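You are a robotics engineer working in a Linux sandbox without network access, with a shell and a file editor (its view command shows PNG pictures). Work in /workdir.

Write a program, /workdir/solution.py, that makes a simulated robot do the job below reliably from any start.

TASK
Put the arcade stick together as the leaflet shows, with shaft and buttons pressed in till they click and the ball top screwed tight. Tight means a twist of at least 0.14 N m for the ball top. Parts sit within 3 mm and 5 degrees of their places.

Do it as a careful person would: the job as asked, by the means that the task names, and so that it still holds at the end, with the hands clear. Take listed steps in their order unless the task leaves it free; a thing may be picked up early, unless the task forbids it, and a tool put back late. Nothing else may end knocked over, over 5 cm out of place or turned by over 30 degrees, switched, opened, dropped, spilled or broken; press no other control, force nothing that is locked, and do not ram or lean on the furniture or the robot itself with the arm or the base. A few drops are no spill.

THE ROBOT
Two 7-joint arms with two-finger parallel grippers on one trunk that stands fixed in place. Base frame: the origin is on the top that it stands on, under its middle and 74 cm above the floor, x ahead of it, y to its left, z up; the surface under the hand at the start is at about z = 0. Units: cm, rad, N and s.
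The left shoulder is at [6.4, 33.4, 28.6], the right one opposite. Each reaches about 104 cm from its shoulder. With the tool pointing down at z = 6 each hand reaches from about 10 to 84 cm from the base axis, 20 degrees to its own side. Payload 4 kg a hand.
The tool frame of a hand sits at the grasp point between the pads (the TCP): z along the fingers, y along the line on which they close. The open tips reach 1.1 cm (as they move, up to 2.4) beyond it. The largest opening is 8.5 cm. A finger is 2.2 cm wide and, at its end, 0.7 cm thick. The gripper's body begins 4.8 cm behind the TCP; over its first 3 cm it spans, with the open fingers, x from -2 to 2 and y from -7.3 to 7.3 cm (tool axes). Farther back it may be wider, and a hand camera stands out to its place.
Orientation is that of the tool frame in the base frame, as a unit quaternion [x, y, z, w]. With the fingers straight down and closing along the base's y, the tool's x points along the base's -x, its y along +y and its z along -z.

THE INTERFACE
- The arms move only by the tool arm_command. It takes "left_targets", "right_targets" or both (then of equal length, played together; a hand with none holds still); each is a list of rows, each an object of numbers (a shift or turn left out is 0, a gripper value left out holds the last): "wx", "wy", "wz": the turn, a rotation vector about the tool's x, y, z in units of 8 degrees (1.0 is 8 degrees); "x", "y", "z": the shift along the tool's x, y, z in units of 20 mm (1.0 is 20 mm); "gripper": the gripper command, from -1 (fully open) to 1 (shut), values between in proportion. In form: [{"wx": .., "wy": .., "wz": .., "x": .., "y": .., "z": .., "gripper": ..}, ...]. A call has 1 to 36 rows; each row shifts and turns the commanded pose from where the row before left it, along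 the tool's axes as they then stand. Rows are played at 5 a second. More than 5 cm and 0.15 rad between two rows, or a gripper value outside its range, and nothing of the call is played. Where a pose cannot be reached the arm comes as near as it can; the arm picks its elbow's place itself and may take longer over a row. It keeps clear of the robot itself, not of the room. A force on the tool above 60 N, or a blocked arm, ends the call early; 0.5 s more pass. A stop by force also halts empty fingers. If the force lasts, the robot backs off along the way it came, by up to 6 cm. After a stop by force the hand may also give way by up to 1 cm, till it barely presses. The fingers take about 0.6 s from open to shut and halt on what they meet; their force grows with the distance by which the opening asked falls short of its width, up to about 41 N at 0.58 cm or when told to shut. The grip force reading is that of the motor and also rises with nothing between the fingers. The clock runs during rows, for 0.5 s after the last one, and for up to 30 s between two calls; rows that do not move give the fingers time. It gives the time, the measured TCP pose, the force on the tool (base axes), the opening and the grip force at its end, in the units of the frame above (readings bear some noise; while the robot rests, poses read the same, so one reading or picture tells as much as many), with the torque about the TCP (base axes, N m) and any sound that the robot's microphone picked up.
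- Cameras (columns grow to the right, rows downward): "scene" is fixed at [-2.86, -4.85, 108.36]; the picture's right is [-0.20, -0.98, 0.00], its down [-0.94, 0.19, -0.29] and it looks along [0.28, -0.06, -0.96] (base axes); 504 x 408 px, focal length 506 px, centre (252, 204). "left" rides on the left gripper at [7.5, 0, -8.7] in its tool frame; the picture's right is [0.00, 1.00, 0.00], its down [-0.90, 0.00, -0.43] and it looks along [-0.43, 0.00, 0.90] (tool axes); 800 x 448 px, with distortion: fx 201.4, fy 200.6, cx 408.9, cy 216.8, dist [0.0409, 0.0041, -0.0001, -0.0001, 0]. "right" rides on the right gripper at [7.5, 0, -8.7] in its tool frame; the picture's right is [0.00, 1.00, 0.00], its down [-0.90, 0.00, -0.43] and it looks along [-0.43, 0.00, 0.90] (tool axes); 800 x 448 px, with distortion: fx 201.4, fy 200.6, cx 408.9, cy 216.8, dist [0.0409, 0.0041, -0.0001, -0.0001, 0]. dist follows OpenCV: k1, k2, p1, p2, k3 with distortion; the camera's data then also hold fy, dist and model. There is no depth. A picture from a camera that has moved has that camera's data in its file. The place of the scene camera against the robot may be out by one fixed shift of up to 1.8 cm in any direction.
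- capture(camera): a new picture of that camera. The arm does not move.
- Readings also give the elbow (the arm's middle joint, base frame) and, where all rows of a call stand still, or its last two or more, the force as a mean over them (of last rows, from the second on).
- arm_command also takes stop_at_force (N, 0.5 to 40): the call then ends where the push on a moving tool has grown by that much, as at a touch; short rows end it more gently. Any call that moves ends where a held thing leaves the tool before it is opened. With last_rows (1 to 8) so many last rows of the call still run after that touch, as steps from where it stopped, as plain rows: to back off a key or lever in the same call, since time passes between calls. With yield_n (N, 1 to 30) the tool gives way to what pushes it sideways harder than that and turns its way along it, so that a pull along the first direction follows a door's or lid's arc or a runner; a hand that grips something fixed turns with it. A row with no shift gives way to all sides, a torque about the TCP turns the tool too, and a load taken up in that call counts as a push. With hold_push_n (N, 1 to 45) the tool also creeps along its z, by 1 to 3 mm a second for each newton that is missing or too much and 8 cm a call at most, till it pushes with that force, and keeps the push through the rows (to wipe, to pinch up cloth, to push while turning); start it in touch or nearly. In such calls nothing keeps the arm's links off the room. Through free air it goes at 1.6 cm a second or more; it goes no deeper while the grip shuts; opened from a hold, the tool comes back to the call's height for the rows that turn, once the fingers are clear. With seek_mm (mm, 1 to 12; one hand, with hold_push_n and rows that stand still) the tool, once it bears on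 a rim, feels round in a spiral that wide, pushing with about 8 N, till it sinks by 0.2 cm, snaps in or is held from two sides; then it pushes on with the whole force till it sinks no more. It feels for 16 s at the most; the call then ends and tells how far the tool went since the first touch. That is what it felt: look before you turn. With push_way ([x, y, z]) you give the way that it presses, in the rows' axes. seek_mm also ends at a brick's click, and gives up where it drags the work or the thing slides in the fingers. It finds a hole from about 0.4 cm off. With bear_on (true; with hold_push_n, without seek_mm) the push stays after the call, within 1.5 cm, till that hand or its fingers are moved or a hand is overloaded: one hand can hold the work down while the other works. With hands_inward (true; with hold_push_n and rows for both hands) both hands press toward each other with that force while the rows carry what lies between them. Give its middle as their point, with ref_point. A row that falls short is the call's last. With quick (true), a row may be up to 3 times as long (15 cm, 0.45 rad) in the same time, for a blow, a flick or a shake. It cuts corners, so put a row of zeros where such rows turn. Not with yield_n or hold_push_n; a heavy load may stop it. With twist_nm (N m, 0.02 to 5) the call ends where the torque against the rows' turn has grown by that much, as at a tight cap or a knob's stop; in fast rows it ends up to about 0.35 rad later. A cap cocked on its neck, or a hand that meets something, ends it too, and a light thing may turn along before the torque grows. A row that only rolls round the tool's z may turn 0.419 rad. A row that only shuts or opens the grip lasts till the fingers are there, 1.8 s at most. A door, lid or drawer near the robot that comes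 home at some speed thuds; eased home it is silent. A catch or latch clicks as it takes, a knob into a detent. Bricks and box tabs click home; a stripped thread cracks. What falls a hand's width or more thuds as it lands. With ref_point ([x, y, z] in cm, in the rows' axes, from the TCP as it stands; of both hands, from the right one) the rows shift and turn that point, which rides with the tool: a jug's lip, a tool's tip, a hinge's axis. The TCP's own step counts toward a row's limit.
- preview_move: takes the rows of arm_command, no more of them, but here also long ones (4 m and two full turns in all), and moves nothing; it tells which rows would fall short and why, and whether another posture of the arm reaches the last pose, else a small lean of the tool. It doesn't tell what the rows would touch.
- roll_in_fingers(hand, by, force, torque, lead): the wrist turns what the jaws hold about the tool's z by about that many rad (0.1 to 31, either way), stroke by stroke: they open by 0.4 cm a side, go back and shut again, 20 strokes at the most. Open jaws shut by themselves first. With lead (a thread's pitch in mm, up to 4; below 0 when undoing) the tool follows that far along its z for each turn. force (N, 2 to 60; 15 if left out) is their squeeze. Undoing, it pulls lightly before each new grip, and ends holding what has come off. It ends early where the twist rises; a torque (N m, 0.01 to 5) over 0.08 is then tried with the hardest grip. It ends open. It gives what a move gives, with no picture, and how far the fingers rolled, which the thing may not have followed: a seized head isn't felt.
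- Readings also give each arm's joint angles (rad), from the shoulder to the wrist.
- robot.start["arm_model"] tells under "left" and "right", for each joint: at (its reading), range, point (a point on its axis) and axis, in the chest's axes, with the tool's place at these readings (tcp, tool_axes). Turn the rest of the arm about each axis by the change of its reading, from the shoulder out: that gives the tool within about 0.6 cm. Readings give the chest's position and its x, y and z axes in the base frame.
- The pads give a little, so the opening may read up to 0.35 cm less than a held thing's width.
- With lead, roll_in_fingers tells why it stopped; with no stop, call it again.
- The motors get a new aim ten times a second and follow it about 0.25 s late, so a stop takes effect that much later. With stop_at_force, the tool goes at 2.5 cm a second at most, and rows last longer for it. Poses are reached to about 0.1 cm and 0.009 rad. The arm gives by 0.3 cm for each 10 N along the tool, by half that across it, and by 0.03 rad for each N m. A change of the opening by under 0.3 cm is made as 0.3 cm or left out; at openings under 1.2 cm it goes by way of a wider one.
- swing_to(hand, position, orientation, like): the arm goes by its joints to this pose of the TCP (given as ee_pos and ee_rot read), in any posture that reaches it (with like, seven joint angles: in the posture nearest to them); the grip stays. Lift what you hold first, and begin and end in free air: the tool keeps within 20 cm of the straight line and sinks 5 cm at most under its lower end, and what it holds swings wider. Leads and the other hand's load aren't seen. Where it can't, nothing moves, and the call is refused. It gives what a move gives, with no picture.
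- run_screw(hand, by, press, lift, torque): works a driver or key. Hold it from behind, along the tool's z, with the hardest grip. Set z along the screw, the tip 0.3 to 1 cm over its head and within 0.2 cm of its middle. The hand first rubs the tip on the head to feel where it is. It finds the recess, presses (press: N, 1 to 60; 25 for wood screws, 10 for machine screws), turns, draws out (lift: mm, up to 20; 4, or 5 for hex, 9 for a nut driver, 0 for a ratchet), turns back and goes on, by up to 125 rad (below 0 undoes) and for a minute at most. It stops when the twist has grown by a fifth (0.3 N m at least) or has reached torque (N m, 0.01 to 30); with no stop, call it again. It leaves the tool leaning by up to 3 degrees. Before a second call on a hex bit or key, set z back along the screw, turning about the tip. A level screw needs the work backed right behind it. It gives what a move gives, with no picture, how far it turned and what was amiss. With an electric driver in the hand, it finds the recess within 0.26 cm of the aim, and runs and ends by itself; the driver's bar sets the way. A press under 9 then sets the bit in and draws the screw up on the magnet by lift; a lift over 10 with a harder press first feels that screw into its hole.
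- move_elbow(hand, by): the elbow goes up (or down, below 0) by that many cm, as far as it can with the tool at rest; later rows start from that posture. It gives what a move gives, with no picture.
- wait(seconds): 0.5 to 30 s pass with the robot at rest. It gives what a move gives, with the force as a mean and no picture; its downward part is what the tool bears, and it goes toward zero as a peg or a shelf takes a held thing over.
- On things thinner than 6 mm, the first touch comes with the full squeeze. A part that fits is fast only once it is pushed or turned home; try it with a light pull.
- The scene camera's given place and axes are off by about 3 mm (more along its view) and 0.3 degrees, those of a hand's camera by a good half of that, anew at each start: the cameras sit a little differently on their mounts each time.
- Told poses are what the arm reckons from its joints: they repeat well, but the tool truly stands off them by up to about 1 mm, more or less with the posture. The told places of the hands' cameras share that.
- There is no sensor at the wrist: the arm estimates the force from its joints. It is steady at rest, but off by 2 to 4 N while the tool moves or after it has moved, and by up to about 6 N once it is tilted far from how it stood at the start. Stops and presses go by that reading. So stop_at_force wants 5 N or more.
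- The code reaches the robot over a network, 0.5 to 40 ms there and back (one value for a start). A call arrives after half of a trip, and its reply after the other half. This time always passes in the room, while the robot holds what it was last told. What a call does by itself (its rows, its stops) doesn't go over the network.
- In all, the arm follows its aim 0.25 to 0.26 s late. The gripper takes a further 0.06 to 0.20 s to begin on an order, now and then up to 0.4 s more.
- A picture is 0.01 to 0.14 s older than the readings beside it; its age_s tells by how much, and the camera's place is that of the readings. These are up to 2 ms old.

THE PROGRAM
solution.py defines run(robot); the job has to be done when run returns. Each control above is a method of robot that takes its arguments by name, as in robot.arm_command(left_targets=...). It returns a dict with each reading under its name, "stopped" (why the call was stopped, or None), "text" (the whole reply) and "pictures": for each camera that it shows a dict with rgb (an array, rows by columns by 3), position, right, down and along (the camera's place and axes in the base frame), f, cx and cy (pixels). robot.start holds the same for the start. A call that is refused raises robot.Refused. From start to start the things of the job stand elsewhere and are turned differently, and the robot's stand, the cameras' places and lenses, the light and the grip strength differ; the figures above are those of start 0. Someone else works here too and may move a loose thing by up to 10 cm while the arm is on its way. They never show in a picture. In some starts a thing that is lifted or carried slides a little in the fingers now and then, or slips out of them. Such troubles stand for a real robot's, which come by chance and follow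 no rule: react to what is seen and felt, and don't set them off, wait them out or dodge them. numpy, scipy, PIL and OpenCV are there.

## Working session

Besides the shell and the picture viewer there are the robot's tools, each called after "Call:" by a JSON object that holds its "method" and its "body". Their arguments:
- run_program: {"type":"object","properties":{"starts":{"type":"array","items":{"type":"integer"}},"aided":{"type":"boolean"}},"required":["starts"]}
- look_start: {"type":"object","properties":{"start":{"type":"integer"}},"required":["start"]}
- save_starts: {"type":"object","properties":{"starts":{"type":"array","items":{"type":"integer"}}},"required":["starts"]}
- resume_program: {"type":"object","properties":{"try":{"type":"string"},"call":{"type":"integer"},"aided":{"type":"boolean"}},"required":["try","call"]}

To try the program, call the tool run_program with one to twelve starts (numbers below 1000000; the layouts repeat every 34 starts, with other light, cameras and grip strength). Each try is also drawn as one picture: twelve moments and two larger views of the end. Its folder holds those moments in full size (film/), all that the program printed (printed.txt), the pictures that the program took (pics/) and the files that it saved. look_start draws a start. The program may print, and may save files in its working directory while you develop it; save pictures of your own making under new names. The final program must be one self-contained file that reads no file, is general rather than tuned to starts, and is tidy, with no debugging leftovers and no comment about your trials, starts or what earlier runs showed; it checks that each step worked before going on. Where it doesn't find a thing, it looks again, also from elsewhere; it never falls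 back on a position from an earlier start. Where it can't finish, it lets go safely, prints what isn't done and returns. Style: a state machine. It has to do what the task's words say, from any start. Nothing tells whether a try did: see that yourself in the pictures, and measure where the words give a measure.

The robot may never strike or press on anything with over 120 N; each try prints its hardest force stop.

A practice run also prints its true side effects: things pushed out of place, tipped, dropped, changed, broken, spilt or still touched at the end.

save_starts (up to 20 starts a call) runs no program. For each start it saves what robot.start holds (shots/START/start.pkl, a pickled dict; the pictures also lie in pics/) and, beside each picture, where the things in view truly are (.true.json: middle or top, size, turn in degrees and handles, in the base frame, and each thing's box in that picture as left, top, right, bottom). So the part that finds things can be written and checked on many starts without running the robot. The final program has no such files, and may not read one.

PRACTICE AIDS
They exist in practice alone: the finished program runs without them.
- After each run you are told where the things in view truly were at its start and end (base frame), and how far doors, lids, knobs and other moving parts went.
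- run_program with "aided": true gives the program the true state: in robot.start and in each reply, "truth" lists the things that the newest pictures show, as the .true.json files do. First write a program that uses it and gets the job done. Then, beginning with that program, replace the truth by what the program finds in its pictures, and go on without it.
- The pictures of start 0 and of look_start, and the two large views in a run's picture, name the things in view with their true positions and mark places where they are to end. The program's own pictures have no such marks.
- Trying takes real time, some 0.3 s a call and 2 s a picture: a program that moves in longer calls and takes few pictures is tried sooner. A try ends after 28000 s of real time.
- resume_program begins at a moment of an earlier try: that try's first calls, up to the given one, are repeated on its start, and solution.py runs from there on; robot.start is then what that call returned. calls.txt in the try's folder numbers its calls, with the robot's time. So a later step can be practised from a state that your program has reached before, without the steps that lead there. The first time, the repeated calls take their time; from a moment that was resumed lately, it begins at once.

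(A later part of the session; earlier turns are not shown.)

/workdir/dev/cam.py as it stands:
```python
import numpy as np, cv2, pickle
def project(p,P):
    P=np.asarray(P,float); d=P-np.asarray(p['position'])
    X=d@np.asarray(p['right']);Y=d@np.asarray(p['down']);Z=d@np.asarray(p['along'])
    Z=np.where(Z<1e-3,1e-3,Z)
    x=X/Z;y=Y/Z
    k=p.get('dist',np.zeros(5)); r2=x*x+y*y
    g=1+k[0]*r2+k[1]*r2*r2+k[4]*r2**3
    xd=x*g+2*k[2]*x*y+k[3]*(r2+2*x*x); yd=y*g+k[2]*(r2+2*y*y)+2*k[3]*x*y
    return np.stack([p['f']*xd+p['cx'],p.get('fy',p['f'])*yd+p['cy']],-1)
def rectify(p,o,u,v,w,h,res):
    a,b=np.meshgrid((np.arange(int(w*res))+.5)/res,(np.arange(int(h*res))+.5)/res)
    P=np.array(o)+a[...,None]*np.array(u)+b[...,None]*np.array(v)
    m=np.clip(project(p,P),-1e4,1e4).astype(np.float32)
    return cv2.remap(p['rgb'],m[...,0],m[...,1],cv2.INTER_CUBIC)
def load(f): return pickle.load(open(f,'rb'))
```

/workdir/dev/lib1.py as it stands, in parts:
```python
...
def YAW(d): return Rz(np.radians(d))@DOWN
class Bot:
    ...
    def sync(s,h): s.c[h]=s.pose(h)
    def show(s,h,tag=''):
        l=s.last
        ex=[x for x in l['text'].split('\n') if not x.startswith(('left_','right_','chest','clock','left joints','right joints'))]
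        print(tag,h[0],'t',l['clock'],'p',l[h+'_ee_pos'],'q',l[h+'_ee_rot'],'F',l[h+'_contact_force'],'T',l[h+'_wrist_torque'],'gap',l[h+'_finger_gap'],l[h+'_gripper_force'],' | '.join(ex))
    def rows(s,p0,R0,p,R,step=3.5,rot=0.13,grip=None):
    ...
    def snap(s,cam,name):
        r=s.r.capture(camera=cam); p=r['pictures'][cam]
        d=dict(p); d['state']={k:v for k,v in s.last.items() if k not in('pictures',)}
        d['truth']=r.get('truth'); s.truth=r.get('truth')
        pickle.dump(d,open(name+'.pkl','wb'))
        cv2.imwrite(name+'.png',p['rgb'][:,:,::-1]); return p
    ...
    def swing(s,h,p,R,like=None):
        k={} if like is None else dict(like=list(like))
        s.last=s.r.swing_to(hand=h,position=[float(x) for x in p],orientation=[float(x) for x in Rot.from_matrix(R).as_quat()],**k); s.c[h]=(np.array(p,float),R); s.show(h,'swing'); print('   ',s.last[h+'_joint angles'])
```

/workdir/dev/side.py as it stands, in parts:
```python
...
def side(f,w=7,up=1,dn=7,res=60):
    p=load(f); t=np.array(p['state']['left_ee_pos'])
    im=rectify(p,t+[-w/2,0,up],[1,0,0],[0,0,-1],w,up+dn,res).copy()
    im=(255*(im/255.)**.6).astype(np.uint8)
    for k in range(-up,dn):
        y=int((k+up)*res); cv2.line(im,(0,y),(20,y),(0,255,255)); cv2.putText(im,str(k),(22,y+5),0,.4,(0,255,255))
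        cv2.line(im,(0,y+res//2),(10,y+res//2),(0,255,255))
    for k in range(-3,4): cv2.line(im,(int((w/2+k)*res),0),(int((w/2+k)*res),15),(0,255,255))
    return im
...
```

Call:
{"method": "run_program", "body": {"starts": [0]}}

```text
start 0: the program ran to its end; ended at 58 s after 23 calls; force stops 0; side effects: none; picture: runs/013_start0/film.png
truly, at the start (base frame, cm): shaft sleeve middle [48.8, -8.3, 1.9], turned -121.0 degrees; dust collar middle [20.0, 20.4, 0.6], turned 111.0 degrees; large arcade button middle [52.0, -43.0, 1.4], turned 36.0 degrees; large arcade button middle [15.6, -36.2, 1.4], turned 90.0 degrees; large arcade button middle [48.6, -31.8, 1.4], turned -52.0 degrees; large arcade button middle [36.2, -28.2, 1.4], turned -134.0 degrees; large arcade button middle [41.9, -44.7, 1.4], turned 118.0 degrees; large arcade button middle [18.6, -46.5, 1.4], turned 55.0 degrees; large arcade button middle [16.2, -3.3, 1.4], turned -51.0 degrees; large arcade button middle [28.7, -36.2, 1.4], turned -113.0 degrees; small arcade button middle [47.8, 24.6, 1.4], turned 87.0 degrees; small arcade button middle [47.5, 14.4, 1.4], turned -98.0 degrees; lever shaft middle [41.7, 29.6, 4.5], turned 91.0 degrees; ball top middle [30.7, 16.2, 1.7], turned -34.0 degrees; leaflet middle [62.5, -2.9, 13.3], turned -89.0 degrees; arcade stick case middle [33.5, -3.6, 2.9], turned -90.0 degrees
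truly, at the end (base frame, cm): shaft sleeve middle [48.8, -8.3, 1.9], turned -121.0 degrees; dust collar middle [20.0, 20.4, 0.6], turned 111.0 degrees; large arcade button middle [52.0, -43.0, 1.4], turned 36.0 degrees; large arcade button middle [15.6, -36.2, 1.4], turned 90.0 degrees; large arcade button middle [48.6, -31.8, 1.4], turned -52.0 degrees; large arcade button middle [36.2, -28.2, 1.4], turned -134.0 degrees; large arcade button middle [41.9, -44.7, 1.4], turned 118.0 degrees; large arcade button middle [18.6, -46.5, 1.4], turned 55.0 degrees; large arcade button middle [16.2, -3.3, 1.4], turned -51.0 degrees; large arcade button middle [28.7, -36.2, 1.4], turned -113.0 degrees; small arcade button middle [47.8, 24.6, 1.4], turned 87.0 degrees; small arcade button middle [47.5, 14.4, 1.4], turned -98.0 degrees; lever shaft middle [41.7, 29.6, 4.5], turned 91.0 degrees; ball top middle [30.7, 16.2, 1.7], turned -34.0 degrees; arcade stick case middle [33.5, -3.6, 2.9], turned -90.0 degrees; peg board middle [38.8, 24.1, 1.3], turned -89.0 degrees
move l t 2.3 p [37.92, 19.96, 27.95] q [-0.001, 1.0, -0.001, 0.001] F [1.6, 0.0, 1.4] T [0.09, 0.27, -0.02] gap 8.52 0.0 
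swing r t 16.7 p [38.03, -16.02, 22.01] q [0.501, 0.499, 0.501, -0.499] F [0.9, 0.9, -2.4] T [0.61, -0.08, -0.05] gap 8.52 0.0 
    [1.946, -1.435, 2.021, 2.199, -0.44, 0.7, 2.302]
77.71695566177368
move l t 19.9 p [37.96, 1.95, 16.97] q [0.708, 0.707, -0.001, 0.001] F [1.1, 1.6, 1.4] T [-0.23, 0.25, 0.09] gap 8.52 0.2 
grip 8.50 l t 20.6 p [37.95, 1.99, 16.94] q [0.707, 0.707, -0.001, 0.001] F [1.2, 1.8, 1.8] T [-0.25, 0.27, 0.12] gap 8.52 0.1 
grip 4.60 l t 21.8 p [37.95, 1.99, 16.94] q [0.707, 0.708, -0.001, 0.001] F [1.1, 1.8, 1.9] T [-0.25, 0.25, 0.12] gap 4.64 0.2 
grip 2.50 l t 23.0 p [37.95, 1.99, 16.94] q [0.707, 0.708, -0.001, 0.001] F [1.2, 1.9, 1.7] T [-0.25, 0.26, 0.13] gap 2.52 0.1 
121.52713823318481
grip 4.60 l t 24.0 p [37.95, 1.99, 16.94] q [0.707, 0.707, -0.001, 0.001] F [1.1, 1.8, 1.7] T [-0.24, 0.26, 0.12] gap 4.64 0.0 
move l t 27.1 p [37.96, 2.01, 16.97] q [-0.003, 1.0, 0.0, 0.001] F [-0.6, 1.6, 0.6] T [-0.18, -0.07, -0.01] gap 4.64 0.0 
move l t 30.3 p [37.97, 1.98, 16.94] q [0.708, -0.706, 0.0, 0.0] F [-0.6, 0.5, 0.7] T [0.06, 0.14, -0.08] gap 4.64 0.0 
160.8596863746643
swing r t 34.5 p [35.01, -40.01, 34.98] q [0.707, 0.707, 0.0, 0.0] F [1.2, 0.4, 1.2] T [0.06, 0.3, -0.06] gap 8.52 0.1 
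    [0.597, -0.072, 0.789, 1.772, 0.052, 1.421, 1.752]
173.09501838684082
swing l t 38.1 p [26.0, 11.98, 18.05] q [0.97, 0.171, -0.171, 0.028] F [1.6, -1.3, -1.6] T [0.23, 0.46, 0.01] gap 4.64 0.1 
    [0.656, 0.288, 0.164, 2.051, -0.346, 1.073, -0.634]
swing l t 41.1 p [18.06, 16.01, 34.99] q [0.906, 0.423, 0.001, 0.002] F [1.3, -1.5, 1.5] T [0.31, 0.22, -0.05] gap 4.64 0.1 
    [-0.106, -0.356, -0.663, 1.915, -0.218, 1.511, -1.388]
swing l t 48.6 p [29.99, 24.98, 35.02] q [0.708, -0.706, 0.001, 0.0] F [0.5, 1.1, 0.5] T [-0.25, 0.25, 0.01] gap 4.64 0.1 
    [1.37, -0.264, 0.803, 1.869, 0.188, 1.456, 0.96]
swing r t 57.5 p [12.01, -12.02, 25.02] q [0.816, -0.572, -0.071, -0.05] F [0.9, 1.1, -0.2] T [-0.3, 0.18, 0.03] gap 8.52 0.1 
    [-0.731, -0.806, -0.794, 2.26, -0.696, 1.604, -1.075]
214.2400758266449
```

```bash
cd /workdir; for d in runs/0*; do echo $d $(stat -c '%y' $d | cut -c12-19) $(tail -1 $d/calls.txt 2>/dev/null); done; python3 - <<'E'
import sys; sys.path.insert(0,'dev')
from cam import *
outs=[]
for n in['front8','front4','front2','side','back']:
    p=load(f'runs/013_start0/{n}.pkl'); t=np.array(p['state']['left_ee_pos']); res=16
    W=20 if n!='side' else 22
    im=rectify(p,t+[-W/2-(2 if n=='side' else 0),0,18],[1,0,0],[0,0,-1],W,22,res).copy()
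    im=(255*(im/255.)**.55).astype(np.uint8)
    for k in range(-18,4,2):
        y=int((k+18)*res); cv2.line(im,(0,y),(8,y),(0,255,255)); cv2.putText(im,str(k),(10,y+5),0,.35,(0,255,255))
    for k in range(-10,11,2):
        x=int((W/2+(2 if n=='side' else 0)+k)*res); cv2.line(im,(x,22*res-8),(x,22*res),(255,0,255)); cv2.putText(im,str(k),(x-6,22*res-10),0,.35,(255,0,255))
    outs.append(im)
a=np.hstack(outs)
m=np.hstack([cv2.resize(load(f'runs/013_start0/mast{k}.pkl')['rgb'][:300,120:680],(544,292)) for k in(0,1,3)])
cv2.imwrite('m.png',np.vstack([a,m])[:,:,::-1])
E
```

```text
runs/003_start2 23:04:41
runs/004_start0 23:07:39 30 31.0 s arm_command
runs/005_start0 23:10:54 35 31.0 s capture
runs/006_start0 23:19:33 61 89.3 s arm_command
runs/007_start0 23:25:22 47 39.9 s capture
runs/008_start0 23:30:06 40 50.7 s arm_command
runs/008_start13 23:30:14 40 52.5 s arm_command
runs/009_start0 23:37:30 35 32.8 s capture
runs/010_start0 23:56:59 88 266.2 s capture
runs/011_start0 00:21:52 104 381.2 s capture
runs/012_start0 00:38:19 114 282.4 s arm_command
runs/013_start0 00:45:01 23 57.5 s capture
```

View /workdir/m.png

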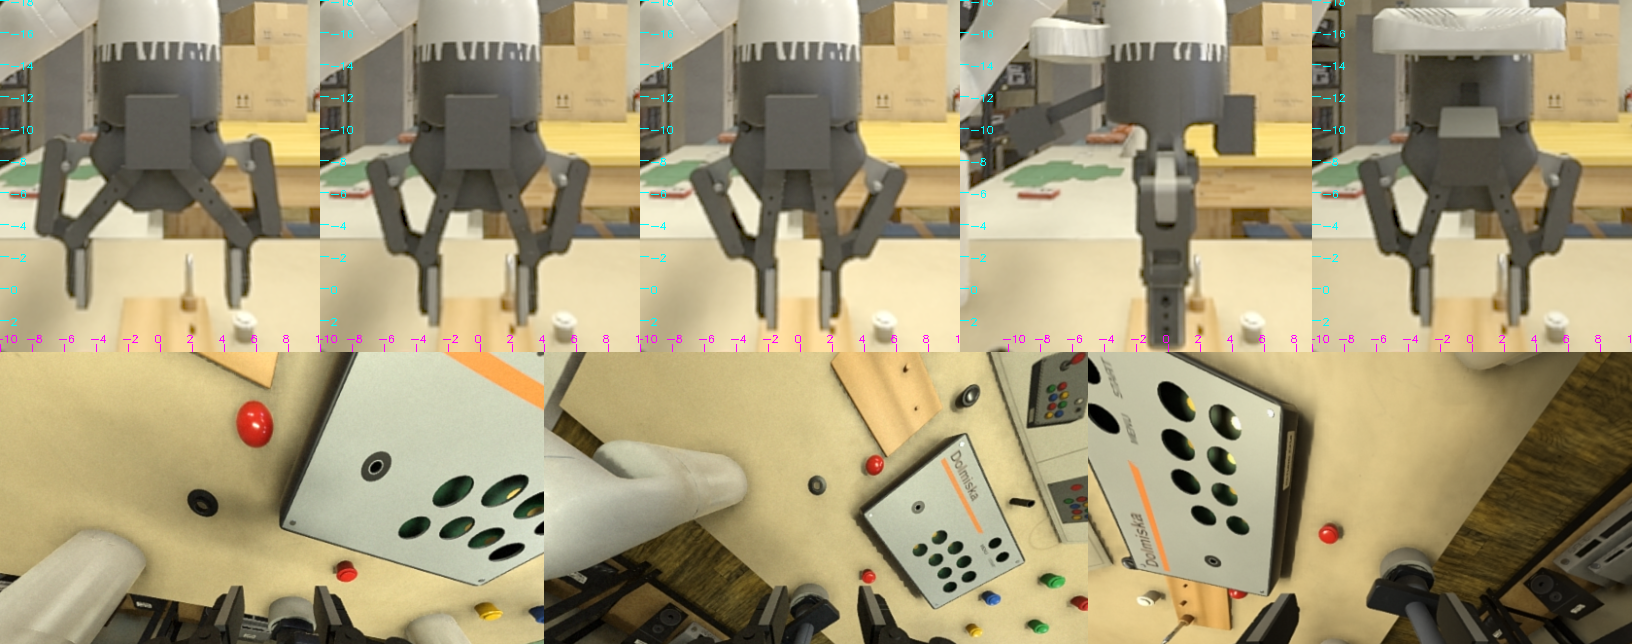

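```bash
cd /workdir
python3 - <<'E'
import sys; sys.path.insert(0,'dev')
from cam import *
outs=[]
for i in (3,5,8,11,0,7):
    p=load(f'shots/{i}/start.pkl')['pictures']['scene']; S=3
    im=cv2.resize(p['rgb'],None,fx=S,fy=S,interpolation=cv2.INTER_CUBIC)
    def line(P,c):
        uv=(project(p,np.array(P,float))+.5)*S; cv2.polylines(im,[uv.astype(np.int32)],False,c,1)
    a=np.linspace(0,2*np.pi,30)
    for z in(0,5): line(np.c_[4.6*np.cos(a),4.6*np.sin(a),0*a+z],(255,0,0))
    for z in(10,13): line([[6,-3,z],[6,3,z],[-11,3,z],[-11,-3,z],[6,-3,z]],(0,255,0))
    for z in(20,40,60): line(np.c_[-z*.15+2*np.cos(a),2*np.sin(a),0*a+z],(0,255,255))
    c=((project(p,[0,0,18])+.5)*S).astype(int)
    im=cv2.copyMakeBorder(im,300,300,300,300,0)
    outs.append(im[c[1]+50:c[1]+550,c[0]+120:c[0]+480])
cv2.imwrite('m.png',np.hstack(outs[:4])[:,:,::-1])
E
cat dev/lib1.py > solution.py; cat >> solution.py <<'E'
import time
def run(robot):
    t0=time.time()
    b=Bot(robot)
    def both(pl,Rl,pr,Rr):
        A=b.rows(*b.c['left'],np.array(pl,float),Rl,step=4.8,rot=.145); B=b.rows(*b.c['right'],np.array(pr,float),Rr,step=4.8,rot=.145)
        n=max(len(A),len(B)); A+=[dict(x=0)]*(n-len(A)); B+=[dict(x=0)]*(n-len(B))
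        b.last=robot.arm_command(left_targets=A,right_targets=B); b.c={'left':(np.array(pl,float),Rl),'right':(np.array(pr,float),Rr)}
        if 'reach' in b.last['text'] or b.last['stopped']: b.show('left'); b.sync('left'); b.sync('right')
    for h,sg in(('left',1),('right',-1)):
        b.swing(h,[32,sg*42,34],YAW(sg*90),like=[.3,.1,0,1.6,0,1.4,1.3] if h=='right' else [-.3,.1,0,1.6,0,1.4,1.3])
    b.snap('left','L0'); b.snap('right','R0')
    both([34,12,34],YAW(90),[48,-42,34],YAW(-90)); b.snap('left','L1'); b.snap('right','R2')
    both([48,36,34],YAW(90),[34,-14,34],YAW(-90)); b.snap('left','L2'); b.snap('right','R1')
    both([16,17,34],YAW(60),[16,-20,34],YAW(-60)); b.snap('left','L3'); b.snap('right','R3')
    print(round(time.time()-t0),b.last['clock'])
E
```

```text
(no output)
```

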